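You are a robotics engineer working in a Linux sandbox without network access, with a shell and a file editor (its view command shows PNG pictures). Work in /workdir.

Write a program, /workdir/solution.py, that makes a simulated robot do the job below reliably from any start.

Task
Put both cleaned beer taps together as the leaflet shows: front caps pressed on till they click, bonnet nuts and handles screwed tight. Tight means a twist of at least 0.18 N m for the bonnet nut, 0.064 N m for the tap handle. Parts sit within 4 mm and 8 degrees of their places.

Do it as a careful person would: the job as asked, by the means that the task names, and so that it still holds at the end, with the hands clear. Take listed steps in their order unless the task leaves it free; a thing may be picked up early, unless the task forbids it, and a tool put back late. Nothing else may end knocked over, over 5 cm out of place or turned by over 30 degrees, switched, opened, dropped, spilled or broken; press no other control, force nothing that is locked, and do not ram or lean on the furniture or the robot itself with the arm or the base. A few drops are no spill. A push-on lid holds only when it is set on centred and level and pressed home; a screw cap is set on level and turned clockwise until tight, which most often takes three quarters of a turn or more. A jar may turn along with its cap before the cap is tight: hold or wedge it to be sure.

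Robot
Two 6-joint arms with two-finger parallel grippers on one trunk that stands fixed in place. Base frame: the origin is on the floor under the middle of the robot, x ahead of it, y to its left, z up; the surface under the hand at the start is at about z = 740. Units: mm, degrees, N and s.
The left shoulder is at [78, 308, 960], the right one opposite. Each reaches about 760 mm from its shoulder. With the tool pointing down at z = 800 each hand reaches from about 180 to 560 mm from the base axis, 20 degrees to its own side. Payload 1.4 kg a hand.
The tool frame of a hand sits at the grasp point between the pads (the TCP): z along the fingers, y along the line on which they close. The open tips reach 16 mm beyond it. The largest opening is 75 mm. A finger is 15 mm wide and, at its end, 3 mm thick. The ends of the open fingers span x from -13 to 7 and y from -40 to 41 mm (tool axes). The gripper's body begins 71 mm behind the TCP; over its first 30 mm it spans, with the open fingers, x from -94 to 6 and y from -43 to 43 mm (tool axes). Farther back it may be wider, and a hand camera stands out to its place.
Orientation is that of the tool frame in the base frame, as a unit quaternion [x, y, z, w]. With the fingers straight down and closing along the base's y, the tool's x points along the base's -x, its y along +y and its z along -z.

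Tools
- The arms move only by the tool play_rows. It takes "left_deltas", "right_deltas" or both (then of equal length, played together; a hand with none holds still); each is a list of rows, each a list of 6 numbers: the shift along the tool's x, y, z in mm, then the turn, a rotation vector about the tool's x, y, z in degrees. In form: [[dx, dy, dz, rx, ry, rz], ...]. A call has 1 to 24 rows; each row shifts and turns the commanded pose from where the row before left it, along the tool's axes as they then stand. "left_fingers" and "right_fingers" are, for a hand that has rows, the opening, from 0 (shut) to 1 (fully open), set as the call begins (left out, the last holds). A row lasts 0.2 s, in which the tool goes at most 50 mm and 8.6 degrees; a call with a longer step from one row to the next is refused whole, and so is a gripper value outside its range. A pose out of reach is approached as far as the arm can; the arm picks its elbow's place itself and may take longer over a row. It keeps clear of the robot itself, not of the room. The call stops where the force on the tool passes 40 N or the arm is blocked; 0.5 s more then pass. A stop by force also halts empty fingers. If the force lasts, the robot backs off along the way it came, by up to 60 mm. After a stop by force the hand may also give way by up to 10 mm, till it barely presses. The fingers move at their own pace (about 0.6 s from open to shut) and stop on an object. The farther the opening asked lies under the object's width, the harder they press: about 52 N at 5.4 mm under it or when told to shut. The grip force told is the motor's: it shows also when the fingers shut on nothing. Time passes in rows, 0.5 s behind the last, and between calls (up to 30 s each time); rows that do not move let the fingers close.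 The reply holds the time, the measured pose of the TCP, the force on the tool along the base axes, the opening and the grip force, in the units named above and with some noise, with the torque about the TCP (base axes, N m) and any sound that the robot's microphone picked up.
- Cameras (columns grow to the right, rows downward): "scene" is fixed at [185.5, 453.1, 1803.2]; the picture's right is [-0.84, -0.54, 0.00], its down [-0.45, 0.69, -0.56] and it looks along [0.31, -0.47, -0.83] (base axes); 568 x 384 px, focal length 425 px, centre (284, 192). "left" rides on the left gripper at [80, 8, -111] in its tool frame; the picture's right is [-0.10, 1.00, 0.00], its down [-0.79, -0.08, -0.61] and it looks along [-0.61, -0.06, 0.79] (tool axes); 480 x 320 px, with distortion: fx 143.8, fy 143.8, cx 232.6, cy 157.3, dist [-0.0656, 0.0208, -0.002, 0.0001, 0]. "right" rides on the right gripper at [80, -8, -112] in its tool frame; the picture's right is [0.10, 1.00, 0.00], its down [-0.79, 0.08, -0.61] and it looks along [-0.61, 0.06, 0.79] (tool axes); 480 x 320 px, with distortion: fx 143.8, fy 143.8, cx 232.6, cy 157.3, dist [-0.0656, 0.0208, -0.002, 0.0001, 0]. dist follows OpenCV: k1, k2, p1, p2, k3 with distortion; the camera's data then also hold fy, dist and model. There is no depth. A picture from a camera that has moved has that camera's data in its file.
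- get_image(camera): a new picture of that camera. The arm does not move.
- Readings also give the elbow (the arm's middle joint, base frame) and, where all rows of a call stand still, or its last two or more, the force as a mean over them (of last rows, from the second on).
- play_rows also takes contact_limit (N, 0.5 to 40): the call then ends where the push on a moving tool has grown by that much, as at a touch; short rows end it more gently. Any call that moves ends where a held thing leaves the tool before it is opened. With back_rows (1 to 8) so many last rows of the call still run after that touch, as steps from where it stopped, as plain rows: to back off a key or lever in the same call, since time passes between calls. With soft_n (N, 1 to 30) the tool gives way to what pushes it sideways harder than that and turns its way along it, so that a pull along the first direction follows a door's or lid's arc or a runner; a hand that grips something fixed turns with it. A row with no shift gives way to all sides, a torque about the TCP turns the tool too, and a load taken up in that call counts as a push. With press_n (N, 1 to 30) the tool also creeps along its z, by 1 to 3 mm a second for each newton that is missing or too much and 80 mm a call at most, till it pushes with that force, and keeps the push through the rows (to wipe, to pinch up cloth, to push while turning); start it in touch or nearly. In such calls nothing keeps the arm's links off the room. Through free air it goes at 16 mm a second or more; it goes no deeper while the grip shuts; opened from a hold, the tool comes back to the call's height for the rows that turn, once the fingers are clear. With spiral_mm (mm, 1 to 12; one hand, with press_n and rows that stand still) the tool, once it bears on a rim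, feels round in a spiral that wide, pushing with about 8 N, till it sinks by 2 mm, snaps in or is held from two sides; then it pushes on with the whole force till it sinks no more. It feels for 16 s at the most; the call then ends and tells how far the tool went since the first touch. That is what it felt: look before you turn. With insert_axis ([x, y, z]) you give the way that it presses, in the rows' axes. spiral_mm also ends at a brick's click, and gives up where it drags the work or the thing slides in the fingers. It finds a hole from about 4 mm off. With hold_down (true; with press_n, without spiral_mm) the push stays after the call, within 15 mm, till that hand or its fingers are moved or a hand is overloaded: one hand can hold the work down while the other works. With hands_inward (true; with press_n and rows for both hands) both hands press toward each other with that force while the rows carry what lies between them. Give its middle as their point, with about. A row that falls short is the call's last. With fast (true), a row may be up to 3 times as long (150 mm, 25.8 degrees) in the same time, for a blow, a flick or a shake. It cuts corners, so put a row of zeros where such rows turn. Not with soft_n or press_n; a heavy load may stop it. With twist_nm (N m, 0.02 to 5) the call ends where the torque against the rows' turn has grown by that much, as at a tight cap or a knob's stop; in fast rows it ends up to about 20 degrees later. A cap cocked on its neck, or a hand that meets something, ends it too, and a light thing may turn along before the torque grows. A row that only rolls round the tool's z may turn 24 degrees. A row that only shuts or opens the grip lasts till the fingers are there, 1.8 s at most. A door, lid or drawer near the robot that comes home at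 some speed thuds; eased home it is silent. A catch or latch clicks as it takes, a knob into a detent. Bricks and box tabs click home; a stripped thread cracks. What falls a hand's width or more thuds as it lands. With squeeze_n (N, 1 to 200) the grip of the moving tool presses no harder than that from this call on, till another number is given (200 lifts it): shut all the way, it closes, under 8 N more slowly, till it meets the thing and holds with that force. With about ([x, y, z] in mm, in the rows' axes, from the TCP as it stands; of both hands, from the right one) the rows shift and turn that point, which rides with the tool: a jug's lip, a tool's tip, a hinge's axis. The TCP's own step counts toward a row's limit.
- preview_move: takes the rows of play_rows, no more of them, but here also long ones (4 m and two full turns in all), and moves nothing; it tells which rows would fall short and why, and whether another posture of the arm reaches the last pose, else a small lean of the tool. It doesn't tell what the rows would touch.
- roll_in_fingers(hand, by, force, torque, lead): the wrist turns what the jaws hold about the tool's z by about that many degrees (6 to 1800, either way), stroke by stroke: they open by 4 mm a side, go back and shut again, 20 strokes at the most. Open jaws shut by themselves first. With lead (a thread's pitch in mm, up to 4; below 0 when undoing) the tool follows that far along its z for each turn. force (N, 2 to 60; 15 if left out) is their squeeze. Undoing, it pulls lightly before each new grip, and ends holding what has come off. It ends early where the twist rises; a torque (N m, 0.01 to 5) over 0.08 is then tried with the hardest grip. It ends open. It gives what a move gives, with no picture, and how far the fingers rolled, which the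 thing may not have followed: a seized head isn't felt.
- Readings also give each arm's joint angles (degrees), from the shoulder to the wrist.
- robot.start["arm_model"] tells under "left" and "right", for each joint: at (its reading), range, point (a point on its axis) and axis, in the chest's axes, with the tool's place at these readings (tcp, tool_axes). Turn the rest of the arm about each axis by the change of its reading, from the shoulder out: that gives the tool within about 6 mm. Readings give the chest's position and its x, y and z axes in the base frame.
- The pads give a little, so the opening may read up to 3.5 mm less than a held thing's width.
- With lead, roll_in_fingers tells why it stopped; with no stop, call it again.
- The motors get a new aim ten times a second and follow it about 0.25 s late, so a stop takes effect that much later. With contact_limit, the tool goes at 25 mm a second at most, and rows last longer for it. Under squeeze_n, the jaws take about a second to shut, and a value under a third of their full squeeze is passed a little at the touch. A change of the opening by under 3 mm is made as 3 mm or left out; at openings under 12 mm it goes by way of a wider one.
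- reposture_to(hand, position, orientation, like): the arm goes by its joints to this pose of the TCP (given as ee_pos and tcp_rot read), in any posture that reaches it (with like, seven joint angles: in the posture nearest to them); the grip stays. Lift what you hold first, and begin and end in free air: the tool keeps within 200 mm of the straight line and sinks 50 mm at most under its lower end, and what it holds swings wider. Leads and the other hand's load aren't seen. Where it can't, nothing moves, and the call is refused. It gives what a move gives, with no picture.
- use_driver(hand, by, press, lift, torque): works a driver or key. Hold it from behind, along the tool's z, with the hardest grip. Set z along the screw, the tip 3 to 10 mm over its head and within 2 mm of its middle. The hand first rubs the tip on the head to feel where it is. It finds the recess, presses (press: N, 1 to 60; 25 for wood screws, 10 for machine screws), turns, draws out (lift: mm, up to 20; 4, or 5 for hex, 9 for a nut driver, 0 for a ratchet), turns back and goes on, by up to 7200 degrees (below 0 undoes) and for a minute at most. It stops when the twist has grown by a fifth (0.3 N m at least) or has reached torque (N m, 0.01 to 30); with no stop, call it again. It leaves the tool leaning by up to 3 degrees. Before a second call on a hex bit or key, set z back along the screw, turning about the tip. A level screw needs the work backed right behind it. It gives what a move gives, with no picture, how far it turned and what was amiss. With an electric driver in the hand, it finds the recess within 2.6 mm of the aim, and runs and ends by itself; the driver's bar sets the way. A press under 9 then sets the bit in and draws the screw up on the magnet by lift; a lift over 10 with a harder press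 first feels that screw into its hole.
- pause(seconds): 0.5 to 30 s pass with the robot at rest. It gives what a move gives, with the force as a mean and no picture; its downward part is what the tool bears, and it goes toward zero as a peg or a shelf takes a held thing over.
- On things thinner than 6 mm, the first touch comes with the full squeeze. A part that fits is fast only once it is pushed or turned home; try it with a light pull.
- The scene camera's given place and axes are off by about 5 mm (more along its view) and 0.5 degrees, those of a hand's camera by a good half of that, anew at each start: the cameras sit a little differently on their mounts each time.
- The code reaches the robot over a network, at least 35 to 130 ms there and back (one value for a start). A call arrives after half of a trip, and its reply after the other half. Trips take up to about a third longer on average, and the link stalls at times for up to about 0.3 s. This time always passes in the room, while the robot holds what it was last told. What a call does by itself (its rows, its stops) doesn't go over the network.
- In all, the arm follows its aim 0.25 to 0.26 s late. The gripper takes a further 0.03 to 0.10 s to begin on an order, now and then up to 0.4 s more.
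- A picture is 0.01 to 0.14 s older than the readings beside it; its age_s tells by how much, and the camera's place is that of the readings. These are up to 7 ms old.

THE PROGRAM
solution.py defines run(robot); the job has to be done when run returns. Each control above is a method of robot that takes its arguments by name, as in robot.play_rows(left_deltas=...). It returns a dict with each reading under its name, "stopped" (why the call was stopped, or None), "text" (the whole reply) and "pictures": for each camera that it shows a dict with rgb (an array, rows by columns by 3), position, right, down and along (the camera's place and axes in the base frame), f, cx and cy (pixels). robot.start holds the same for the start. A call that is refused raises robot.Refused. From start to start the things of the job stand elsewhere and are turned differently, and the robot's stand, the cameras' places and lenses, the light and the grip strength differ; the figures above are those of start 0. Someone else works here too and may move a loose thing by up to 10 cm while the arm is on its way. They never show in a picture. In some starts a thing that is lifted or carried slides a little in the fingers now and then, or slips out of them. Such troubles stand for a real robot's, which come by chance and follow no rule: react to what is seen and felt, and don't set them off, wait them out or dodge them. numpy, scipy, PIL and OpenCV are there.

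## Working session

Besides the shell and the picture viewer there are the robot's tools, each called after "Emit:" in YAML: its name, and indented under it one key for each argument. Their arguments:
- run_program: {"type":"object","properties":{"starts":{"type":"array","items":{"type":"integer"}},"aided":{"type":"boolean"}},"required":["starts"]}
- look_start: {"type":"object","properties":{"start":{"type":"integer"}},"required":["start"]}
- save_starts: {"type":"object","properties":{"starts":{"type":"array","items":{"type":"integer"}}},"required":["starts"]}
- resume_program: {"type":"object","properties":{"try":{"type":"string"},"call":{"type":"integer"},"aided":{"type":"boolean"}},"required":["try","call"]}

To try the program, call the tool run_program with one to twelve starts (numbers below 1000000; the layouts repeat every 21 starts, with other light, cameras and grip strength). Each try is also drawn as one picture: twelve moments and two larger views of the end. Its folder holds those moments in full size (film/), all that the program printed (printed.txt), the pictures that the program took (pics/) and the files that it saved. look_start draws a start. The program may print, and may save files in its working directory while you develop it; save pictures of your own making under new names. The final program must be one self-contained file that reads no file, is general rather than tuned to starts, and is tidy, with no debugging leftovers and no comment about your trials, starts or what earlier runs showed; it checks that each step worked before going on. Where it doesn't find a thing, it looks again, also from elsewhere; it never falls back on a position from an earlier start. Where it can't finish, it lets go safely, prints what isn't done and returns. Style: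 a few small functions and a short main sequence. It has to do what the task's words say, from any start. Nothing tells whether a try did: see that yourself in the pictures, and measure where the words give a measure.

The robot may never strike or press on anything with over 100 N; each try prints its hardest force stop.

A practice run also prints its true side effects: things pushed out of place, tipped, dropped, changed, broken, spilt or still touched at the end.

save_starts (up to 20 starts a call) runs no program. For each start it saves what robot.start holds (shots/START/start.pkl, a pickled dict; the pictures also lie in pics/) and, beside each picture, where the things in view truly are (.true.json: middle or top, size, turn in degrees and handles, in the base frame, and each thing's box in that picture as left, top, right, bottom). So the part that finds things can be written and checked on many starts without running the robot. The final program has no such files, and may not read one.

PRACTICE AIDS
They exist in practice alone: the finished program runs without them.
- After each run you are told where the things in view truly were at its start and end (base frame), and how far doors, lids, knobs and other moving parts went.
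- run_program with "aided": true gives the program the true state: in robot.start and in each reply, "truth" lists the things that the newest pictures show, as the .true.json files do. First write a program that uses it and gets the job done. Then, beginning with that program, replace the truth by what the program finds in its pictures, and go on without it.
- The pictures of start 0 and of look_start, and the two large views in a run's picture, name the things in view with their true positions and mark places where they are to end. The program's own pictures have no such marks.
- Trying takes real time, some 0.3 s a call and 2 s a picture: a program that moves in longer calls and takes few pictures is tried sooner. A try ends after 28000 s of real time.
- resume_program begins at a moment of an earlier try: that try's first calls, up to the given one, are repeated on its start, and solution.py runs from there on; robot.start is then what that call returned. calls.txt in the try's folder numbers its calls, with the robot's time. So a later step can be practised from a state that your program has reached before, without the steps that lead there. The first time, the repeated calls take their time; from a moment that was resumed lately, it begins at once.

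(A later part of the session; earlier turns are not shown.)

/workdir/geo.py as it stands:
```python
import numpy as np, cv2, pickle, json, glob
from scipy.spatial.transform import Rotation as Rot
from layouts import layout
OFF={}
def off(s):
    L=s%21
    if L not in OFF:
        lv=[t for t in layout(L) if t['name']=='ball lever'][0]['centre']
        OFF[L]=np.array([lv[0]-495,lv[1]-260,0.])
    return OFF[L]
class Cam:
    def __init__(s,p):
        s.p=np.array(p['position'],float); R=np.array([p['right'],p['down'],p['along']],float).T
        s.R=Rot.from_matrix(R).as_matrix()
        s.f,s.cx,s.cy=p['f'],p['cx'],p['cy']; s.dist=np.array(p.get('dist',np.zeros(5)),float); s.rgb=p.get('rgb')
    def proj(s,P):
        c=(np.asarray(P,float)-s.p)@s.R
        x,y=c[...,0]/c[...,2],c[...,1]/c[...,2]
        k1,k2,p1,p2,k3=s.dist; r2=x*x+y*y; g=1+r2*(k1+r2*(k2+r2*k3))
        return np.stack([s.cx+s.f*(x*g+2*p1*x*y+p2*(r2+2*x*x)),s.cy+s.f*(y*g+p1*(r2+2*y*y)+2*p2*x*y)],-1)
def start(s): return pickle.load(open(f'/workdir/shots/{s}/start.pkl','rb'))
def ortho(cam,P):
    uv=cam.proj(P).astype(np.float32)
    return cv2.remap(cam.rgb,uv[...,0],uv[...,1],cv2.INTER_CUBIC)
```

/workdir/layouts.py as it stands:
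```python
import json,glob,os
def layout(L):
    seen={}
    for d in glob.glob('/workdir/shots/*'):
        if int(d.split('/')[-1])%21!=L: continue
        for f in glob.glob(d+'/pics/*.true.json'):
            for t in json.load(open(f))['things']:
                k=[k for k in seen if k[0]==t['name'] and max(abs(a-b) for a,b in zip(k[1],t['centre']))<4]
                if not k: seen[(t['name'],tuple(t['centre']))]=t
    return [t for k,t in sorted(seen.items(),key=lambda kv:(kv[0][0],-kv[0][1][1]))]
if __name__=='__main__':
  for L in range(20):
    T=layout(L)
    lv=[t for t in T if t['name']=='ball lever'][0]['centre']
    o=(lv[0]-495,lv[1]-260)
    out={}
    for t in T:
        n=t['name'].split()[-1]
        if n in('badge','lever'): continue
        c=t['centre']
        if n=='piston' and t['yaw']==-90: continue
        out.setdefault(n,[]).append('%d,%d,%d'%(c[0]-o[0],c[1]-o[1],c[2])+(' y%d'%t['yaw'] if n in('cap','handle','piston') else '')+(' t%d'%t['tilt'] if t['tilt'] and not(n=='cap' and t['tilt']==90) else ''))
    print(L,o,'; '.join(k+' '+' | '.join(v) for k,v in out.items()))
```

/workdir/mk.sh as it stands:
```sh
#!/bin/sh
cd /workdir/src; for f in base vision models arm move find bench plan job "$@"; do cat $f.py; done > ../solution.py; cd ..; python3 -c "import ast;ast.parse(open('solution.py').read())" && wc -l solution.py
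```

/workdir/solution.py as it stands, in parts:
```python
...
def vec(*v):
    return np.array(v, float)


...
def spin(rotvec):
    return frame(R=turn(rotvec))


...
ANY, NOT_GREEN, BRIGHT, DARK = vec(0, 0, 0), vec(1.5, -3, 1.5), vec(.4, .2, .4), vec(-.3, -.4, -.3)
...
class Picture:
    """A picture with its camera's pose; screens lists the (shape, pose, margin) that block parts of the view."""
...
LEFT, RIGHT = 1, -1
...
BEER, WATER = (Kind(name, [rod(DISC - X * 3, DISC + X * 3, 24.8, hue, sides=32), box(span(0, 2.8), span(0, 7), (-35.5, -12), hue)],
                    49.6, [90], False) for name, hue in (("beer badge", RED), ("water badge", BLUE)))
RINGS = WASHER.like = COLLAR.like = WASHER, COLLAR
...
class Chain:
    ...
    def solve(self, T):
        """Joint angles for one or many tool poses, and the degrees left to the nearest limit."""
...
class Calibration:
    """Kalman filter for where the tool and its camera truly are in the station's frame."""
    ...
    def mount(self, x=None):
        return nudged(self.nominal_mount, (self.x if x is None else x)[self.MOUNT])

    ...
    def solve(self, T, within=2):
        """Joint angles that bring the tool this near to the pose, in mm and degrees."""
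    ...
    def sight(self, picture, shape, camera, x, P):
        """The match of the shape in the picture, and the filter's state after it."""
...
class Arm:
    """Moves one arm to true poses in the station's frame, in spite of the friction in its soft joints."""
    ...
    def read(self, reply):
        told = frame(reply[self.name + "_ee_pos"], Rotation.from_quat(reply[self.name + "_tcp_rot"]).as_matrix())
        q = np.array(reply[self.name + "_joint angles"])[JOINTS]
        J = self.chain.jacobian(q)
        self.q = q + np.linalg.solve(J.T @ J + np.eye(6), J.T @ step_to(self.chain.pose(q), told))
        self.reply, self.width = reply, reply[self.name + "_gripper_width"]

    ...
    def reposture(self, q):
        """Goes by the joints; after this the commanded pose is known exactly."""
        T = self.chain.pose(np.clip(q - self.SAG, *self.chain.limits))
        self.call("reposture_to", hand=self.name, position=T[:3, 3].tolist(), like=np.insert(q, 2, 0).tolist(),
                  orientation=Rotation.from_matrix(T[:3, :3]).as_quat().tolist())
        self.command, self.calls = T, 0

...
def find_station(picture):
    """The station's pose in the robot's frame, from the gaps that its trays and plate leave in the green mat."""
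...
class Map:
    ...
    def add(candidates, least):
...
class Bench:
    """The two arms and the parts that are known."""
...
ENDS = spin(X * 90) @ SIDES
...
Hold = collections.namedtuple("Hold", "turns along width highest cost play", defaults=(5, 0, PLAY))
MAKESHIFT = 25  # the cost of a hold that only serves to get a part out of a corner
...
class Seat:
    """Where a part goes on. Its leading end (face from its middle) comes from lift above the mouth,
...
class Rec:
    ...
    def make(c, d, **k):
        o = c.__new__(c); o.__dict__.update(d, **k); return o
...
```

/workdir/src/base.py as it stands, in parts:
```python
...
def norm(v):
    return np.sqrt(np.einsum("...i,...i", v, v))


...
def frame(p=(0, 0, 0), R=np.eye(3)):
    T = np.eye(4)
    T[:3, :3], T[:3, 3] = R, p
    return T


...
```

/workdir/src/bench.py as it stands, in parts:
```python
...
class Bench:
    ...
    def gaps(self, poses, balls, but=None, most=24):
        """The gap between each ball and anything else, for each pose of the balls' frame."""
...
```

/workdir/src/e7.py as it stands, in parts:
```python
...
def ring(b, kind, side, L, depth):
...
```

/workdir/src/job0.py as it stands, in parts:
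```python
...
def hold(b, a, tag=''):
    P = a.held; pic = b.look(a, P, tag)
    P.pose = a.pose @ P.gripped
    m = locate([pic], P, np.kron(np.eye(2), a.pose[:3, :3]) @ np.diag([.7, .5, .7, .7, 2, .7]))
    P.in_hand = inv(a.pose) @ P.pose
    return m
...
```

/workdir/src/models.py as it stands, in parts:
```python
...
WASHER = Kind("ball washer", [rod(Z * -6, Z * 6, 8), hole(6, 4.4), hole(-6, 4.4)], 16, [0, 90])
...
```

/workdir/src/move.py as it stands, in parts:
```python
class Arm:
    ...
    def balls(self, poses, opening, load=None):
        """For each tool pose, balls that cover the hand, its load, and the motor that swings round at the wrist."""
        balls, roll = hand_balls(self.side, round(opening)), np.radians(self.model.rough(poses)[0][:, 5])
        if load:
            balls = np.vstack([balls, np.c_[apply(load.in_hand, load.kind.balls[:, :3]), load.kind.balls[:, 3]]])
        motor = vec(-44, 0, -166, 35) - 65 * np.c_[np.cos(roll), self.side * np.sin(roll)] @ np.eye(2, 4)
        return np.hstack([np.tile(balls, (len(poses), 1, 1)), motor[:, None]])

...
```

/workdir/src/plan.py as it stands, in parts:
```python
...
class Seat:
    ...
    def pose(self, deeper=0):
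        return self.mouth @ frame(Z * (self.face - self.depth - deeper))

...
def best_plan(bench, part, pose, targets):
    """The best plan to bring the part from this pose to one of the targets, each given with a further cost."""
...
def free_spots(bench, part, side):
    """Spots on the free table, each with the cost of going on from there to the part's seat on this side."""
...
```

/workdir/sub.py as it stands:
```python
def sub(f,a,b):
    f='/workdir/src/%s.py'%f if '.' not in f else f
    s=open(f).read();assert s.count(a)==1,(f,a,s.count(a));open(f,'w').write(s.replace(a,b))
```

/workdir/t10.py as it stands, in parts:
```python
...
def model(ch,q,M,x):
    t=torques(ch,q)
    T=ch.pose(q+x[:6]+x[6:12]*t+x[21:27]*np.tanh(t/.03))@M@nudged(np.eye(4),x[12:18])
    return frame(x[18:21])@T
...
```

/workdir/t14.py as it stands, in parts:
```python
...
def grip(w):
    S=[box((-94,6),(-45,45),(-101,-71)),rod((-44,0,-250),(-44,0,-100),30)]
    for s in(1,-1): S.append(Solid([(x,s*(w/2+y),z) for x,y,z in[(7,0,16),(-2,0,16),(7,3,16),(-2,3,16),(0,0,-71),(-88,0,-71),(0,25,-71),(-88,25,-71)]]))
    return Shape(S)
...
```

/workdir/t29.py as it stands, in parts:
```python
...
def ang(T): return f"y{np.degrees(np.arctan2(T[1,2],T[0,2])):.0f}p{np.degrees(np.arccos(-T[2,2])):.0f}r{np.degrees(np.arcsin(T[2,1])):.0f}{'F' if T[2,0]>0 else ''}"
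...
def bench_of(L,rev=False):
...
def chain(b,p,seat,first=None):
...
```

```bash
cd /workdir; for s in 339 360 423; do echo == $s; grep -v "^ *look\|^ *glance" runs/038_start$s/dev.txt | cut -c1-150 | head -32; done; sed -n 60,129p src/aid.py
```

```text
== 339
34 54s survey handle[12 -240 58]0.73 badge[12 -340 48]0.67 piston[-130 -239 28]0.60 badge[12 260 48]0.57 piston[-133 360 29]0.52 lever[-61 -240 48]0.5
41 83s   inspect ball lever sure [-60.1 359.7 48.0] [-0.01 -0.00 1.00] 0.47 T[-60 360 48]y-90t0
41 83s cramped ball washer[35 85 11]
49 99s   inspect ball washer sure [34.9 84.4 10.8] [-0.50 -0.86 -0.05] 0.45 T[34 86 12]y96t0
49 99s   draw left y-30p40r-34F T[34 86 12]y96t0
62 132s   drawn T[12 88 12]y99t0
62 132s TROUBLE the jaws could not get at the ball washer 0.59 [-1.5 -0.2 0.2]
95 187s survey handle[13 -239 57]0.71 badge[11 -340 48]0.67 badge[13 260 48]0.57 piston[-129 -239 28]0.62 piston[-134 359 29]0.51 lever[-60 -240 48]0.
102 216s   inspect ball lever sure [-59.5 359.7 47.7] [-0.02 -0.00 1.00] 0.44 T[-60 360 48]y-90t0
102 216s cramped ball washer[12 88 12]
114 257s   inspect ball washer sure [12.3 88.1 12.9] [-0.00 0.00 1.00] 0.55 T[12 88 12]y99t0
114 257s   draw left y-60p35r-17F T[12 88 12]y99t0
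127 290s   drawn T[13 90 12]y97t0
127 290s TROUBLE the jaws could not get at the ball washer 0.59 [-0.4 -0.4 0.3]
165 370s survey handle[12 -240 58]0.74 badge[12 -340 48]0.63 badge[13 260 48]0.55 piston[-130 -239 27]0.60 piston[-133 358 28]0.56 lever[-59 -239 47]0
174 406s   inspect ball lever sure [-59.7 359.8 47.6] [-0.01 0.00 1.00] 0.44 T[-60 360 48]y-90t0
174 406s cramped ball washer[14 90 13]
183 434s   inspect ball washer sure [13.8 89.7 12.5] [-0.00 0.01 1.00] 0.56 T[13 90 12]y97t0
183 434s   draw left y-60p35r-17F T[13 90 12]y97t0
196 466s   drawn T[6 92 12]y99t0
196 466s TROUBLE the jaws could not get at the ball washer 0.58 [-0.5 -0.6 0.1]
230 528s survey handle[12 -240 58]0.74 piston[-130 -240 29]0.64 badge[12 -340 48]0.62 badge[13 260 48]0.55 piston[-133 359 28]0.50 lever[-60 -240 48]0
240 573s   inspect front cap sure [-85.4 312.0 24.4] [-1.00 -0.08 -0.01] 0.45 T[-85 312 23]y-85t90
240 573s cramped ball washer[6 92 12]
249 600s   inspect ball washer sure [6.5 92.4 12.2] [0.01 0.01 1.00] 0.57 T[6 92 12]y99t0
249 600s   draw left y-40p55r0 T[6 92 12]y99t0
262 630s   drawn T[-26 102 8]y89t90
262 630s TROUBLE the jaws could not get at the ball washer 0.46 [-2.6 -6.1 4.4]
295 690s survey handle[12 -240 58]0.74 badge[12 -340 48]0.64 piston[-130 -240 28]0.57 badge[13 260 47]0.51 piston[-133 360 28]0.47 lever[-60 -240 48]0
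302 730s   inspect ball lever sure [-60.1 359.9 47.0] [0.00 -0.00 1.00] 0.43 T[-60 360 48]y-90t0
311 752s    unplaced left 0.39
311 752s   inspect front cap sure [-85.6 312.0 24.5] [-1.00 -0.09 0.00] 0.50 T[-85 312 23]y-85t90
== 360
34 55s survey handle[12 -240 58]0.68 badge[12 260 48]0.63 badge[12 -340 48]0.64 piston[-134 360 29]0.61 piston[-129 -238 28]0.57 lever[-60 -240 47]0.4
34 55s cramped ball washer[35 85 12]
41 86s   inspect ball washer sure [33.2 86.4 12.4] [0.01 -0.01 1.00] 0.43 T[34 85 12]y96t0
41 86s   draw left y-30p35r-30F T[34 85 12]y96t0
53 118s   drawn T[-89 -62 6]y-149t0
53 118s TROUBLE the jaws could not get at the ball washer 0.60 [-1.0 0.2 0.8]
86 173s survey handle[12 -240 58]0.70 badge[12 260 48]0.64 piston[-133 360 29]0.64 piston[-130 -240 29]0.56 badge[11 -340 48]0.59 lever[-61 360 48]0.4
86 173s cramped ball washer[21 86 12]
93 206s   inspect ball washer sure [19.6 87.4 12.8] [-0.00 0.00 1.00] 0.43 T[20 87 12]y98t0
93 206s   draw left y-50p40r-34F T[20 87 12]y98t0
106 238s   drawn T[12 89 12]y99t0
106 238s TROUBLE the jaws could not get at the ball washer 0.55 [-0.3 -0.3 0.4]
139 297s survey handle[13 -239 57]0.67 badge[12 -340 47]0.65 badge[14 259 47]0.64 piston[-134 360 28]0.62 piston[-131 -240 28]0.46 lever[-60 -240 48]0
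146 341s   inspect ball lever sure [-59.9 359.9 47.1] [-0.01 0.00 1.00] 0.49 T[-60 360 48]y-90t0
146 341s cramped ball washer[12 89 12]
156 370s   inspect ball washer sure [12.7 89.1 12.8] [-0.00 0.01 1.00] 0.57 T[12 89 12]y99t0
156 370s   draw left y-60p35r-17F T[12 89 12]y99t0
170 404s   drawn T[7 90 12]y99t0
170 404s TROUBLE the jaws could not get at the ball washer 0.54 [5.3 -5.0 3.2]
204 470s survey handle[12 -240 58]0.71 badge[12 -340 48]0.62 badge[13 260 48]0.59 piston[-133 360 28]0.62 lever[-61 360 47]0.52 piston[-128 -240 29]0.
206 507s END
== 423
34 55s survey handle[12 -240 58]0.70 badge[12 260 48]0.68 badge[12 -340 48]0.62 piston[-130 -239 28]0.60 piston[-133 360 29]0.65 lever[-61 -240 48]0.5
34 55s cramped ball washer[34 85 12]
42 88s   inspect ball washer sure [34.5 85.2 12.1] [0.01 -0.00 1.00] 0.55 T[34 85 12]y96t0
42 88s   draw left y-30p35r-30F T[34 85 12]y96t0
55 121s   drawn T[-89 -62 6]y-149t0
55 121s TROUBLE the jaws could not get at the ball washer 0.68 [-0.4 -0.4 0.6]
88 179s survey badge[12 260 48]0.70 handle[12 -240 58]0.70 badge[12 -340 48]0.61 piston[-134 360 29]0.61 piston[-130 -240 28]0.59 lever[-60 -240 48]0.
88 179s cramped ball washer[15 87 12]
97 223s   inspect ball washer sure [15.1 87.8 12.3] [0.00 -0.00 1.00] 0.56 T[15 87 12]y99t0
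97 223s   draw left y-60p35r-17F T[15 87 12]y99t0
110 255s   drawn T[14 89 12]y97t0
110 255s TROUBLE the jaws could not get at the ball washer 0.69 [0.1 0.1 0.4]
146 326s survey badge[12 260 48]0.64 handle[12 -240 57]0.69 badge[12 -340 48]0.60 piston[-129 -240 28]0.58 piston[-133 360 28]0.59 lever[-59 359 47]0.
146 326s cramped ball washer[13 90 12]
161 398s   inspect ball washer sure [14.2 89.4 12.2] [0.01 -0.01 1.00] 0.53 T[14 89 12]y97t0
161 398s   draw left y-60p35r-17F T[14 89 12]y97t0
174 431s   drawn T[13 93 12]y97t0
174 431s TROUBLE the jaws could not get at the ball washer 0.69 [-0.5 -0.5 0.4]
208 498s survey badge[13 260 48]0.68 handle[12 -240 58]0.75 badge[12 -340 48]0.65 piston[-133 360 29]0.64 piston[-130 -240 28]0.51 lever[-60 -240 48]0
208 498s cramped ball washer[13 92 12]
223 574s   inspect ball washer sure [13.8 93.1 12.3] [0.01 -0.01 1.00] 0.65 T[13 93 12]y97t0
223 574s   draw left y-40p55r0 T[13 93 12]y97t0
233 601s   drawn T[-1 107 14]y50t90
233 601s TROUBLE the jaws could not get at the ball washer 0.61 [0.6 0.1 0.1]
266 662s survey handle[12 -240 58]0.73 piston[-133 360 28]0.70 badge[12 -340 48]0.63 badge[12 260 48]0.64 piston[-130 -239 28]0.53 lever[-60 359 48]0.
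266 662s cramped ball washer[1 106 12]
273 691s   inspect ball washer sure [2.7 103.2 11.5] [0.73 -0.65 -0.23] 0.53 T[-1 107 14]y50t90
273 691s   draw left y-40p50r0 T[-1 107 14]y50t90
285 719s   drawn T[-25 187 8]y72t90
285 719s TROUBLE the jaws could not get at the ball washer 0.62 [0.4 -0.1 -0.2]
319 787s survey badge[12 260 48]0.71 handle[12 -240 58]0.73 badge[12 -340 48]0.60 piston[-133 360 28]0.63 piston[-130 -240 28]0.59 lever[-60 -240 47]0
319 787s cramped ball washer[-25 187 9]
    steps = leaflet()[len(leaflet()) - st['left']:]
    if st['seat'] is not None: steps[0][1].part = b.parts[st['seat']]
    return b, steps
def trace():
    G = globals()
    def pic(p, b, a, *at):
        REC.log[-1][3]['pic'] = (a.name, p.pose, a.pose, a.width, a.model.support, [(q.kind.name, q.pose, q in at) for q in b.parts])
        if a.model.support < .4: say('   unplaced', a.name, f'{a.model.support:.2f}')
    wrap(Bench, 'look', pic)
    wrap(Bench, 'survey', lambda r, b: say('survey', *[f'{p.kind.name.split()[-1]}{fmt(p.place, 0)}{p.support:.2f}' for p in b.parts if not p.fitted]))
    wrap(Bench, 'inspect', lambda r, b, p: say('  inspect', p.kind.name, 'sure' if p.sure else 'GONE', fmt(p.place), fmt(p.pose[:3, 2], 2), f'{p.support:.2f}', tr(p)))
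    wrap(G, 'plan_fetch', lambda r, b, p, s: say('  plan', f'{r.cost:.1f}', r.arm and (r.arm.name + ' ' + f'w{r.grip.hold.width} ' + ('' if norm(r.grip.away - Z * 30) < 1 else fmt(r.grip.away, 0)) + ang(r.pose @ r.grip.tool) + ('' if r.target is s else ' DETOUR ' + fmt(r.target.pose[:3, 3], 0) + fmt(r.target.pose[:3, 2])))))
    wrap(G, 'grasp', lambda r, a, k, sq=200: sq == 200 and say('  grasp', a.width, fmt(apply(a.pose, PAD))))
    wrap(G, 'put_down', lambda r, b, a, spots: say('  put down', ang(a.pose), fmt(REC.part.place, 0), fmt(REC.part.pose[:3, 2])), lambda b, a, spots: setattr(REC, 'part', a.held))
    wrap(G, 'pick', lambda r, b, p, pl: setattr(p, 'g0', p.gripped) or say('  picked', fmt(p.place), tr(p), 'Gerr', fmt(step_to(inv(pl.grip.tool), p.in_hand))))
    def watched(m, b, a):
        p = a.held; old = getattr(p, 'g0', p.gripped); p.g0 = p.gripped
        if old is not p.gripped: say('   SLID', fmt(step_to(old, p.gripped)), fmt(p.place), tr(p))
        T = [t for t in REC.truth if KINDS.get(t['name']) is p.kind]
        if T and REC.O is not None:
            t = min(T, key=lambda t: norm(t['centre'] - REC.O - p.place)); tilt = np.degrees(np.arccos(p.pose[2, 2]))
            e, dt = (t['centre'] - REC.O - p.place) @ a.pose[:3, :3], t.get('tilt', 0) - (abs(tilt - 90) if p.kind is PISTON else tilt)
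            if norm(e) > 3 or abs(dt) > 5: say('   OFF', fmt(e), f'tilt {dt:.0f}', f'{m.support:.2f}')
        REC.watch = f'{m.support:.2f}'
    wrap(Bench, 'watch', watched)
    wrap(G, 'aim', lambda r, b, a, goal, tip: say('  aim', fmt(step_to(goal @ frame(tip), a.held.pose @ frame(tip))), REC.watch, fmt(a.held.place), tr(a.held), ang(a.pose)))
    def inserted(r, b, a, s): say('  in' if r else '  NOT IN', fmt(step_to(s.pose(), a.pose @ a.held.in_hand)[:3]))
    wrap(G, 'insert', inserted)
    wrap(G, 'feel_for_slot', lambda r, b, a, s, m: say('  slot', fmt(turn_of(inv(m[:3, :3]) @ r[:3, :3])[2], 0), fmt((a.pose @ a.held.in_hand)[:3, 3]), tr(a.held)))
    wrap(Arm, 'withdraw', None, lambda a: a.held and a.exit and a.held.place[2] > 90 and say('   out from', fmt((a.pose @ a.held.in_hand)[:3, 3])))
    wrap(G, 'check', lambda r, b, a, p, T: say('  check', tr(p), REC.match))
    wrap(G, 'plan_drawing', lambda r, b, p: say('  draw', r[0].name, ang(r[1][0]), tr(p)))
    wrap(G, 'draw_out', lambda r, b, p: say('  drawn', tr(p)))
    wrap(G, 'cramped', lambda r, b: r and say('cramped', *[p.kind.name + fmt(p.place, 0) for p in r]))
    wrap(Match, '__init__', lambda r, m, *a, **k: setattr(REC, 'match', f'{m.support:.2f} {fmt(m.step[:3])}'))
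    wrap(G, 'plan_strokes', lambda r, *a: say('  strokes', r[0].name, ang(r[1][0]), len(r[1])))
    def ran(r, a, path, relax=True):
        if not relax:
            if 'twist' not in REC.lines[-1]: say('  twist')
            REC.lines[-1] += f" {a.reply[a.name + '_wrist_torque'][2] * 100:.0f}"
    wrap(Arm, 'run', ran)
    wrap(G, 'push_home', lambda r, b, s: say('  pushed', tr(s.part)))
    wrap(G, 'recover', None, lambda b: say('TROUBLE', REC.trouble, REC.match))
    wrap(Trouble, '__init__', lambda r, t, *a: setattr(REC, 'trouble', a and a[0]))
def begin(robot):
    global REC
    REC = Rec(robot); REC.match = REC.trouble = ''; trace()
    if 'STATES' not in globals():
        REC.O = origin(REC.truth); return Bench(REC), leaflet()
    now = robot.start if 'left_ee_pos' in robot.start else robot.pause(seconds=.5)
    sts = pickle.loads(zlib.decompress(base64.b64decode(STATES)))
    key = min(sts, key=lambda k: sum(norm(d['q'] - np.array(now[d['name'] + '_joint angles'])[JOINTS]) for d in sts[k]['arms'].values()))
    st = sts[key]; REC.n, REC.O = st['n'] + (now is not robot.start), st['O']; print('from', key)
    b, steps = revive(st, REC)
    for a in b.arms.values(): a.read(now)
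    return b, steps
def run(robot):
    t = time.time()
    try:
        bench, steps = begin(robot); stop = globals().get('STOP', 99)
        if 'STATES' not in globals(): attempt(bench, make_room)
        while steps and stop:
            REC.states[len(leaflet()) - len(steps)] = state(bench, steps); say(f'#{len(leaflet()) - len(steps)}', steps[0][0].__name__, steps[0][1].name)
            if not attempt(bench, *steps[0]): print('NOT DONE', steps[0][1].name); say('NOT DONE', REC.trouble); break
            steps.pop(0); stop -= 1
        for arm in sorted(bench.arms.values(), key=lambda arm: not arm.held): attempt(bench, clear_hand, arm)
        say('END')
    except Cap: print('CAP'); say('CAP')
    except Exception: traceback.print_exc(); say(traceback.format_exc())
    REC.save(); print('real', round(time.time() - t), 'cpu', round(time.process_time()))
```

```bash
cd /workdir; cat t103.py; sed -n 1,40p t29.py; grep -n "TROUBLE\|plan\|picked\|grasp\|cramped" runs/037_start318/dev.txt | cut -c1-140 | head -30
```

```text
from t29 import *
b=bench_of(3);p=min([q for q in b.parts if q.kind is WASHER],key=lambda q:norm(q.place-(35,86,12)))
def go(p):
    t=time.time();c=best_plan(b,p,p.pose,free_spots(b,p,1)).cost
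    try:
        a,w=plan_drawing(b,p);q,m=a.model.rough(w);e=w[3]@frame((2,0,16))
        Q=Part(p.kind,frame((*e[:2,3],ground(e[:3,3])+6)));c2=best_plan(b,Q,Q.pose,free_spots(b,Q,1)[:1]).cost
        print(p.place,round(min(c,999)),a.name,ang(w[0]),q[2].round(),m.min().round(),b.gaps(w,a.balls(w,0),p).min(1).round(1),awkward(b,a,w,0,p).round(),e[:3,3].round(),round(min(c2,999)))
    except Trouble as e: print(p.place,c,e)
for xy in ((34,85),(41,86),(34,60),(30,20),(50,0),(50,-60),(34,-85),(75,120),(75,60),(10,58)):
    p.pose=frame((*xy,11.5));go(p)
"""t29.py THRESHOLD L...: planner on true layouts; a trailing r reverses lying handles and caps"""
from dev import *
use('base','vision','models','arm','move','find','bench','plan','job')
import geo,os
from layouts import layout
def fmt(v, n=1): return '[' + ' '.join(f'{x:.{n}f}' for x in np.ravel(v)) + ']'
def ang(T): return f"y{np.degrees(np.arctan2(T[1,2],T[0,2])):.0f}p{np.degrees(np.arccos(-T[2,2])):.0f}r{np.degrees(np.arcsin(T[2,1])):.0f}{'F' if T[2,0]>0 else ''}"
R27=['027_start%d'%s for s in (45,46,49,50,51,53,54,57,58,61)]
KINDS = {'valve piston': PISTON, 'front cap': CAP, 'ball lever': LEVER, 'ball washer': WASHER, 'bonnet nut': NUT, 'brass collar': COLLAR, 'tap handle': HANDLE}
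HIDDEN={4:(66,-171),7:(90,234),8:(151,125),11:(10,421),12:(114,354),16:(13,168)}
Arm.reposture=lambda *a:None
runs={int(r.split('start')[1])%21:r for r in R27+R28}
def walls(L):
    return pickle.load(open(f'cache/{runs.get(L,runs[9])}.pkl','rb'))[0]
def bench_of(L,rev=False):
    class R: start=pickle.load(open(f'shots/{L}/start.pkl','rb'))
    O=geo.off(L)+(555,-100,740);globals()['find_station']=lambda p:frame(O)
    b=Bench(R());b.walls=walls(L);b.parts=[p for p in b.parts if p.kind in(LEVER,)+BADGES]
    for t in layout(L):
        k=KINDS.get(t['name'])
        if k in(None,LEVER): continue
        c=t['centre']-O;yaw=t['yaw']+90;tilt=t['tilt']
        if k is PISTON: tilt=90
        if k is CAP or (k is HANDLE and tilt>45): yaw=(yaw+90)%180-90+180*rev
        if k in RINGS and 10<tilt<80: yaw=t['yaw']
        if k in RINGS and tilt==180: tilt=0
        if tilt==0: yaw=0
        b.parts.append(Part(k,shifted(spin(Z*yaw)@spin(-Y*tilt),c)))
    if L in HIDDEN: b.parts.append(Part(WASHER,frame((*HIDDEN[L],6))))
    for side in(1,-1):
        if not any(p.kind is PISTON and p.place[1]*side>0 for p in b.parts): b.parts.append(Part(*HOLDERS[0 if side>0 else 4]))
    return b
def chain(b,p,seat,first=None):
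    o=f'{seat.name} {fmt(p.place,0)} {fmt(p.pose[:3,2])}'
    for k in range(4):
        plan=first if first and not k else plan_fetch(b,p,seat)
        if plan.arm is None: o+=' NONE';break
        g=plan.grip;T=placing(b,plan.arm,p,g.tool,g.hold.width,plan.target)[1]
        o+=f' | {plan.cost:.0f} {plan.arm.name[0]} g{g.cost:.0f} w{g.hold.width} {"" if norm(g.away-Z*30)<1 else fmt(g.away,0)}{ang(plan.pose@g.tool)}>{ang(T@g.tool)}'
        if plan.target is seat: break
5:56 135s cramped ball washer[34 84 12]
7:85 188s TROUBLE the fingers missed the part 0.00 [0.0 0.0 0.0]
8:89 194s cramped ball washer[33 85 12]
10:98 218s TROUBLE no way to take the ball washer 0.38 [0.3 -0.2 -0.1]
11:100 223s cramped ball washer[42 86 12]
13:106 233s TROUBLE no way to take the ball washer 0.35 [0.0 0.0 -0.1]
14:108 239s cramped ball washer[41 86 12]
16:119 282s TROUBLE no way to take the ball washer 0.35 [0.3 0.6 0.1]
17:121 287s cramped ball washer[42 85 12]
19:127 297s TROUBLE no way to take the ball washer 0.35 [-0.2 0.3 0.0]
20:129 303s cramped ball washer[42 85 12]
22:135 314s TROUBLE no way to take the ball washer 0.34 [-0.5 0.7 0.0]
23:137 320s cramped ball washer[42 85 12]
25:143 330s TROUBLE no way to take the ball washer 0.33 [-0.3 0.4 -1.0]
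26:145 336s cramped ball washer[42 85 11]
28:151 346s TROUBLE no way to take the ball washer 0.33 [0.2 0.0 -0.1]
29:153 351s cramped ball washer[41 86 12]
31:161 377s TROUBLE no way to take the ball washer 0.31 [0.5 0.8 -0.1]
33:163 382s   plan 5.1 left w11 y-1p35r-0
34:172 393s   grasp 10.1 [-144.6 360.0 28.3]
35:174 396s   picked [-133.5 359.9 28.2] T[-131 359 58]y-90t0 Gerr [-0.9 0.0 0.7 0.0 -0.6 -0.0]
41:205 447s   plan 4.3 left w26.5 y7p45r1
42:220 465s   grasp 25.9 [-90.4 312.0 25.0]
43:222 468s   picked [-85.2 311.8 24.6] T[-83 311 55]y-86t90 Gerr [0.5 0.0 0.4 -0.0 -1.4 0.0]
49:245 505s   plan 3.9 left w8 y-11p44r-0
50:250 513s TROUBLE the ball lever is not where it was 0.36 [0.0 0.1 0.0]
52:261 529s   plan 4.1 right w8 y30p43r-0
53:271 545s   grasp 6.7 [-59.6 -239.3 69.0]
54:273 547s   picked [-60.0 -240.1 47.6] T[-59 -239 78]y-90t0 Gerr [-0.5 0.0 -0.2 0.0 -0.3 0.0]
61:296 587s   plan 5.4 right w16 y40p45r-0
```

```bash
cd /workdir; export OMP_NUM_THREADS=1 OPENBLAS_NUM_THREADS=1
cat > t104.py <<'E'
from t29 import *
b=bench_of(3);p=min([q for q in b.parts if q.kind is WASHER],key=lambda q:norm(q.place-(35,86,12)))
for xy in ((34,85),(41,86),(27,86),(20,87),(13,89),(6,92),(0,105)):
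    p.pose=frame((*xy,11.5));t=time.time()
    pl=best_plan(b,p,p.pose,free_spots(b,p,1))
    if pl.arm is None: print(xy,None);continue
    T=pl.pose@pl.grip.tool;o=pl.grip.hold.width+pl.grip.hold.play
    print(xy,round(pl.cost),round(pl.grip.cost),pl.arm.name,pl.grip.hold[1:],ang(T),pl.grip.away.round(),b.gaps(T[None],pl.arm.balls(T[None],o),p).min().round(1),round(time.time()-t))
E
SRC=old/src12 python3 t104.py
```

```text
(34, 85) 54 38 right (3, 16, 6, 25, 6) y-11p37r-14F [-18.   3.  24.] 1.4 3
(41, 86) None
(27, 86) 52 36 right (3, 16, 6, 25, 6) y-11p37r-14F [-18.   3.  24.] 1.4 3
(20, 87) 49 33 left (3, 16, 6, 25, 6) y-58p36r-21F [ 0.  0. 30.] 2.2 3
(13, 89) 41 20 right (3, 16, 5, 0, 11) y-20p40r0F [ 0.  0. 30.] 0.7 3
(6, 92) 40 18 right (3, 16, 5, 0, 11) y-20p40r0F [ 0.  0. 30.] 0.7 3
(0, 105) 17 4 left (3, 16, 5, 0, 11) y-40p50r0 [ 0.  0. 30.] 2.3 3
```

```bash
cd /workdir; cat sub.py; cat > e.py <<'E'
from sub import sub
sub('plan', "RAKES = np.array(", "ASKEW = np.array([spin(Z * angle) @ spin(X * tilt) for angle in range(0, 360, 5) for tilt in range(-21, 22, 7)])\nRAKES = np.array(")
sub('plan', "Hold(ENDS, 0, 12, 13, 10)] for ring in RINGS}}", "Hold(ENDS, 0, 12, 13, 10), Hold(ASKEW, 3, ring.width, 6, MAKESHIFT, 6)]\n            for ring in RINGS}}")
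E
PYTHONPATH=. python3 e.py; ./mk.sh
cat > t105.py <<'E'
import ast,collections,re
s=open('solution.py').read();t=ast.parse(s)
load=collections.Counter();store=set()
for n in ast.walk(t):
    if isinstance(n,ast.Name): (load.update([n.id]) if isinstance(n.ctx,ast.Load) else store.add(n.id))
    elif isinstance(n,ast.Attribute): (load.update([n.attr]) if isinstance(n.ctx,ast.Load) else store.add(n.attr))
    elif isinstance(n,(ast.FunctionDef,ast.ClassDef)): store.add(n.name)
    elif isinstance(n,ast.arg): store.add(n.arg)
    elif isinstance(n,ast.alias): store.add(n.asname or n.name)
print('unused',sorted(x for x in store if not load[x]))
print('long',[(i+1,len(l)) for i,l in enumerate(s.splitlines()) if len(l)>135])
print('big',[(n.name,n.end_lineno-n.lineno+1) for n in ast.walk(t) if isinstance(n,ast.FunctionDef) and n.end_lineno-n.lineno>23])
E
python3 t105.py; grep -n "\.views\|\.weight\b" *.py src/aid.py | grep -v "^solution" | cut -c1-80 | head; sed -n 1,59p src/aid.py
```

```text
def sub(f,a,b):
    f='/workdir/src/%s.py'%f if '.' not in f else f
    s=open(f).read();assert s.count(a)==1,(f,a,s.count(a));open(f,'w').write(s.replace(a,b))
1647 solution.py
unused ['BRIGHT', '_', '__init__']
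long [(177, 137), (288, 137), (371, 139), (389, 138), (503, 139), (801, 138), (1097, 139), (1233, 136), (1266, 137), (1357, 138), (1633, 142)]
big [('find_parts', 28), ('pick', 32), ('insert', 27), ('screw', 27), ('__init__', 27), ('solve', 27)]
ba.py:27:    for p,*_ in m.views:
t38.py:6:    M=Plan(P);F,W=M.odd,M.weight;print(time.time()-t,len(T))


# ================================================================ dev only
import pickle, time, traceback, zlib, base64
KINDS = {'valve piston': PISTON, 'front cap': CAP, 'ball lever': LEVER, 'ball washer': WASHER, 'bonnet nut': NUT, 'brass collar': COLLAR, 'tap handle': HANDLE, 'beer badge': BEER, 'water badge': WATER}
BYNAME = {k.name: k for k in KINDS.values()}
class Cap(Exception): pass
class Rec:
    cap = 2600
    def __init__(s, robot):
        s._r = robot; s.start = robot.start; s.n = 0; s.Refused = robot.Refused; s.log = []; s.lines = []; s.states = {}; s.truth = robot.start.get('truth', []); s.t = 0; s.O = None
    def __getattr__(s, name):
        f = getattr(s._r, name)
        def g(**kw):
            if s.n > s.cap: raise Cap()
            try: r = f(**kw)
            except s.Refused as e: say('REFUSED', name, e); raise
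            s.n += 1; s.t = r.get('time_s', s.t); s.truth = r.get('truth', s.truth)
            s.log.append((s.n, name, kw, {k: v for k, v in r.items() if k != 'pictures'}))
            odd = [l for l in r.get('text', '').splitlines() if not l.startswith(('left', 'right', 'time_s', 'chest'))] if name != 'get_image' else []
            if odd or r.get('stopped'): say('   !', name, r.get('stopped'), *odd)
            return r
        return g
    def save(s):
        pickle.dump(dict(log=s.log, O=s.O, states=s.states, start={k: v for k, v in s.start.items() if k != 'pictures'}), open('log.pkl', 'wb'))
        open('dev.txt', 'w').write('\n'.join(s.lines) + '\n')
def fmt(v, n=1): return '[' + ' '.join(f'{x:.{n}f}' for x in np.ravel(v)) + ']'
def ang(T): return f"y{np.degrees(np.arctan2(T[1,2],T[0,2])):.0f}p{np.degrees(np.arccos(-T[2,2])):.0f}r{np.degrees(np.arcsin(T[2,1])):.0f}{'F' if T[2,0]>0 else ''}"
def say(*a): REC.lines.append(f'{REC.n} {REC.t:.0f}s ' + ' '.join(map(str, a)))
def origin(truth):
    lv = [t['centre'] for t in truth if t['name'] == 'ball lever']
    return np.array([lv[0][0] + 60, lv[0][1] - (360 if lv[0][1] > 0 else -240), 740.]) if lv else None
def tr(P, place=None):
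    place = P.place if place is None else place
    T = [t for t in REC.truth if KINDS.get(t['name']) in P.kind.like]
    if not T or REC.O is None: return '-'
    t = min(T, key=lambda t: norm(t['centre'] - REC.O - place))
    return f"T{'' if KINDS[t['name']] is P.kind else t['name']}{fmt(t['centre'] - REC.O, 0)}y{t['yaw']:.0f}t{t.get('tilt', 0):.0f}"
def wrap(owner, name, after=None, before=None):
    f = owner[name] if isinstance(owner, dict) else getattr(owner, name)
    def g(*a, **k):
        if before: before(*a, **k)
        r = f(*a, **k)
        if after: after(r, *a, **k)
        return r
    owner.__setitem__(name, g) if isinstance(owner, dict) else setattr(owner, name, g)
def state(b, steps):
    idx = lambda p: b.parts.index(p) if p in b.parts else None
    return copy.deepcopy(dict(n=REC.n, O=REC.O, left=len(steps), walls=zlib.compress(np.uint8(b.walls.clip(0, 250)).tobytes()), surveys=b.surveys, doubted=[], stale=b.stale,
        parts=[dict(vars(p), kind=p.kind.name) for p in b.parts], seat=idx(steps[0][1].part) if steps else None,
        arms={s: dict({k: v for k, v in vars(a).items() if k not in ('robot', 'reply')}, chain=vars(a.chain), model={k: v for k, v in vars(a.model).items() if k != 'chain'}, held=idx(a.held)) for s, a in b.arms.items()}))
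def revive(st, robot):
    def make(c, d, **k):
        o = c.__new__(c); o.__dict__.update(d, **k); return o
    b = make(Bench, dict(doubted=[], surveys=st['surveys'], stale=st['stale'], walls=np.float32(np.frombuffer(zlib.decompress(st['walls']), np.uint8)).reshape(GRID.shape[:2])))
    b.parts = [make(Part, d, kind=BYNAME[d['kind']]) for d in st['parts']]; b.arms = {}
    for s, d in st['arms'].items():
        chain = make(Chain, d['chain'])
        b.arms[s] = make(Arm, d, robot=robot, chain=chain, model=make(Calibration, d['model'], chain=chain), held=None if d['held'] is None else b.parts[d['held']])
```

```bash
cd /workdir; cat > e.py <<'E'
from sub import sub
sub('base', "import collections\n", '''"""Puts the two beer taps together as the leaflet shows.

The hand cameras find the station and the parts by their edges, and keep the arms' true poses known. Each part is
taken, steered to its seat by sight, felt into it, pressed or screwed home, and checked before the next step.
"""
import collections
''')
sub('vision', "ANY, NOT_GREEN, BRIGHT, DARK = vec(0, 0, 0), vec(1.5, -3, 1.5), vec(.4, .2, .4), vec(-.3, -.4, -.3)", "ANY, NOT_GREEN, DARK = vec(0, 0, 0), vec(1.5, -3, 1.5), vec(-.3, -.4, -.3)")
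sub('vision', "        self.views, self.weight = views, weight / trust\n", "")
sub('move', "self.command, self.calls, self.held, self.exit, self.snapped = None, 0, None, None, False",
    "self.command, self.calls = self.chain.pose(self.q), np.inf\n        self.held, self.exit, self.snapped = None, None, False")
sub('bench', '''        station = find_station(Picture(robot.start["pictures"]["scene"]))
        self.arms = {side: Arm(robot, side, station) for side in (LEFT, RIGHT)}
''', '''        station = find_station(Picture(robot.start["pictures"]["scene"]))
        self.robot, self.arms = robot, {side: Arm(robot, side, station) for side in (LEFT, RIGHT)}
''')
sub('bench', '''            arm.reposture(arm.model.solve(arm.home))
''', '''            with contextlib.suppress(Trouble):
                arm.reposture(arm.model.solve(arm.home))

    def find_anew(self):
        """Starts over with the station's place, from a new picture of the scene."""
        station = find_station(Picture(self.robot.get_image(camera="scene")["pictures"]["scene"]))
        for arm in self.arms.values():
            arm.model = Calibration(arm.chain, station, arm.model.mount())
''')
sub('bench', '''        if len(pictures) < 4:
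''', '''        if len(pictures) < 4:
            self.find_anew()
''')
sub('job', "        except Trouble as trouble:\n", "        except (Trouble, ValueError) as trouble:\n")
sub('job', '''    parts = [(Seat(kind, side), after) for side in (LEFT, RIGHT) for kind, *after in tap] + [(Seat(BEER, LEFT), []), (Seat(WATER, RIGHT), [])]
''', '''    parts = [(Seat(kind, side), after) for side in (LEFT, RIGHT) for kind, *after in tap]
    parts += [(Seat(BEER, LEFT), []), (Seat(WATER, RIGHT), [])]
''')
sub('aid', "b = make(Bench, dict(doubted=[],", "b = make(Bench, dict(robot=robot, doubted=[],")
E
PYTHONPATH=. python3 e.py; ./mk.sh
cat >> t105.py <<'E'
A={n.attr for n in ast.walk(t) if isinstance(n,ast.Attribute) and isinstance(n.ctx,ast.Store)};L={n.attr for n in ast.walk(t) if isinstance(n,ast.Attribute) and isinstance(n.ctx,ast.Load)}
print('attr',A-L)
for f in ast.walk(t):
    if isinstance(f,ast.FunctionDef):
        st={n.id for n in ast.walk(f) if isinstance(n,ast.Name) and isinstance(n.ctx,ast.Store)}|{a.arg for a in f.args.args}
        ld={n.id for n in ast.walk(f) if isinstance(n,ast.Name) and isinstance(n.ctx,ast.Load)}
        if st-ld-{'_'}: print(f.name,st-ld)
E
python3 t105.py; python3 -c "
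import solution,pickle
class R:
    start=pickle.load(open('shots/3/start.pkl','rb'))
    class Refused(Exception): pass
    def get_image(s,camera): return s.start
    def reposture_to(s,**k): return dict(s.start,stopped=None,text='')
b=solution.Bench(R());print(b.arms[1].pose[:3,3]);b.find_anew();print(b.arms[1].pose[:3,3])"
```

```text
1661 solution.py
unused ['_', '__init__']
long [(182, 137), (293, 137), (375, 139), (393, 138), (507, 139), (806, 138), (1110, 139), (1246, 136), (1279, 137), (1370, 138)]
big [('find_parts', 28), ('pick', 32), ('insert', 27), ('screw', 27), ('__init__', 26), ('solve', 27)]
attr {'cue'}
sight {'self'}
[-173.52638999  148.994397    272.59047212]
[-173.54812927  148.96978962  272.59047212]
```

```bash
cd /workdir; cat > e.py <<'E'
from sub import sub
sub('vision', "self.corners, self.cue, self.trust = np.array(corners, float), cue, trust", "self.corners, self.trust = np.array(corners, float), trust")
sub('arm', "    def sight(self, picture, shape, camera, x, P):", "    @staticmethod\n    def sight(picture, shape, camera, x, P):")
E
PYTHONPATH=. python3 e.py; ./mk.sh; python3 t105.py | tail -2; python3 -c "
import solution,pickle
class R:
    start=pickle.load(open('shots/3/start.pkl','rb'))
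    class Refused(Exception): pass
    def reposture_to(s,**k): return dict(s.start,stopped=None,text='')
b=solution.Bench(R());print(b.arms[1].pose[:3,3])"; cp -r src old/src13
```

```text
1662 solution.py
big [('find_parts', 28), ('pick', 32), ('insert', 27), ('screw', 27), ('__init__', 26), ('solve', 27)]
attr set()
[-173.52638999  148.994397    272.59047212]
```

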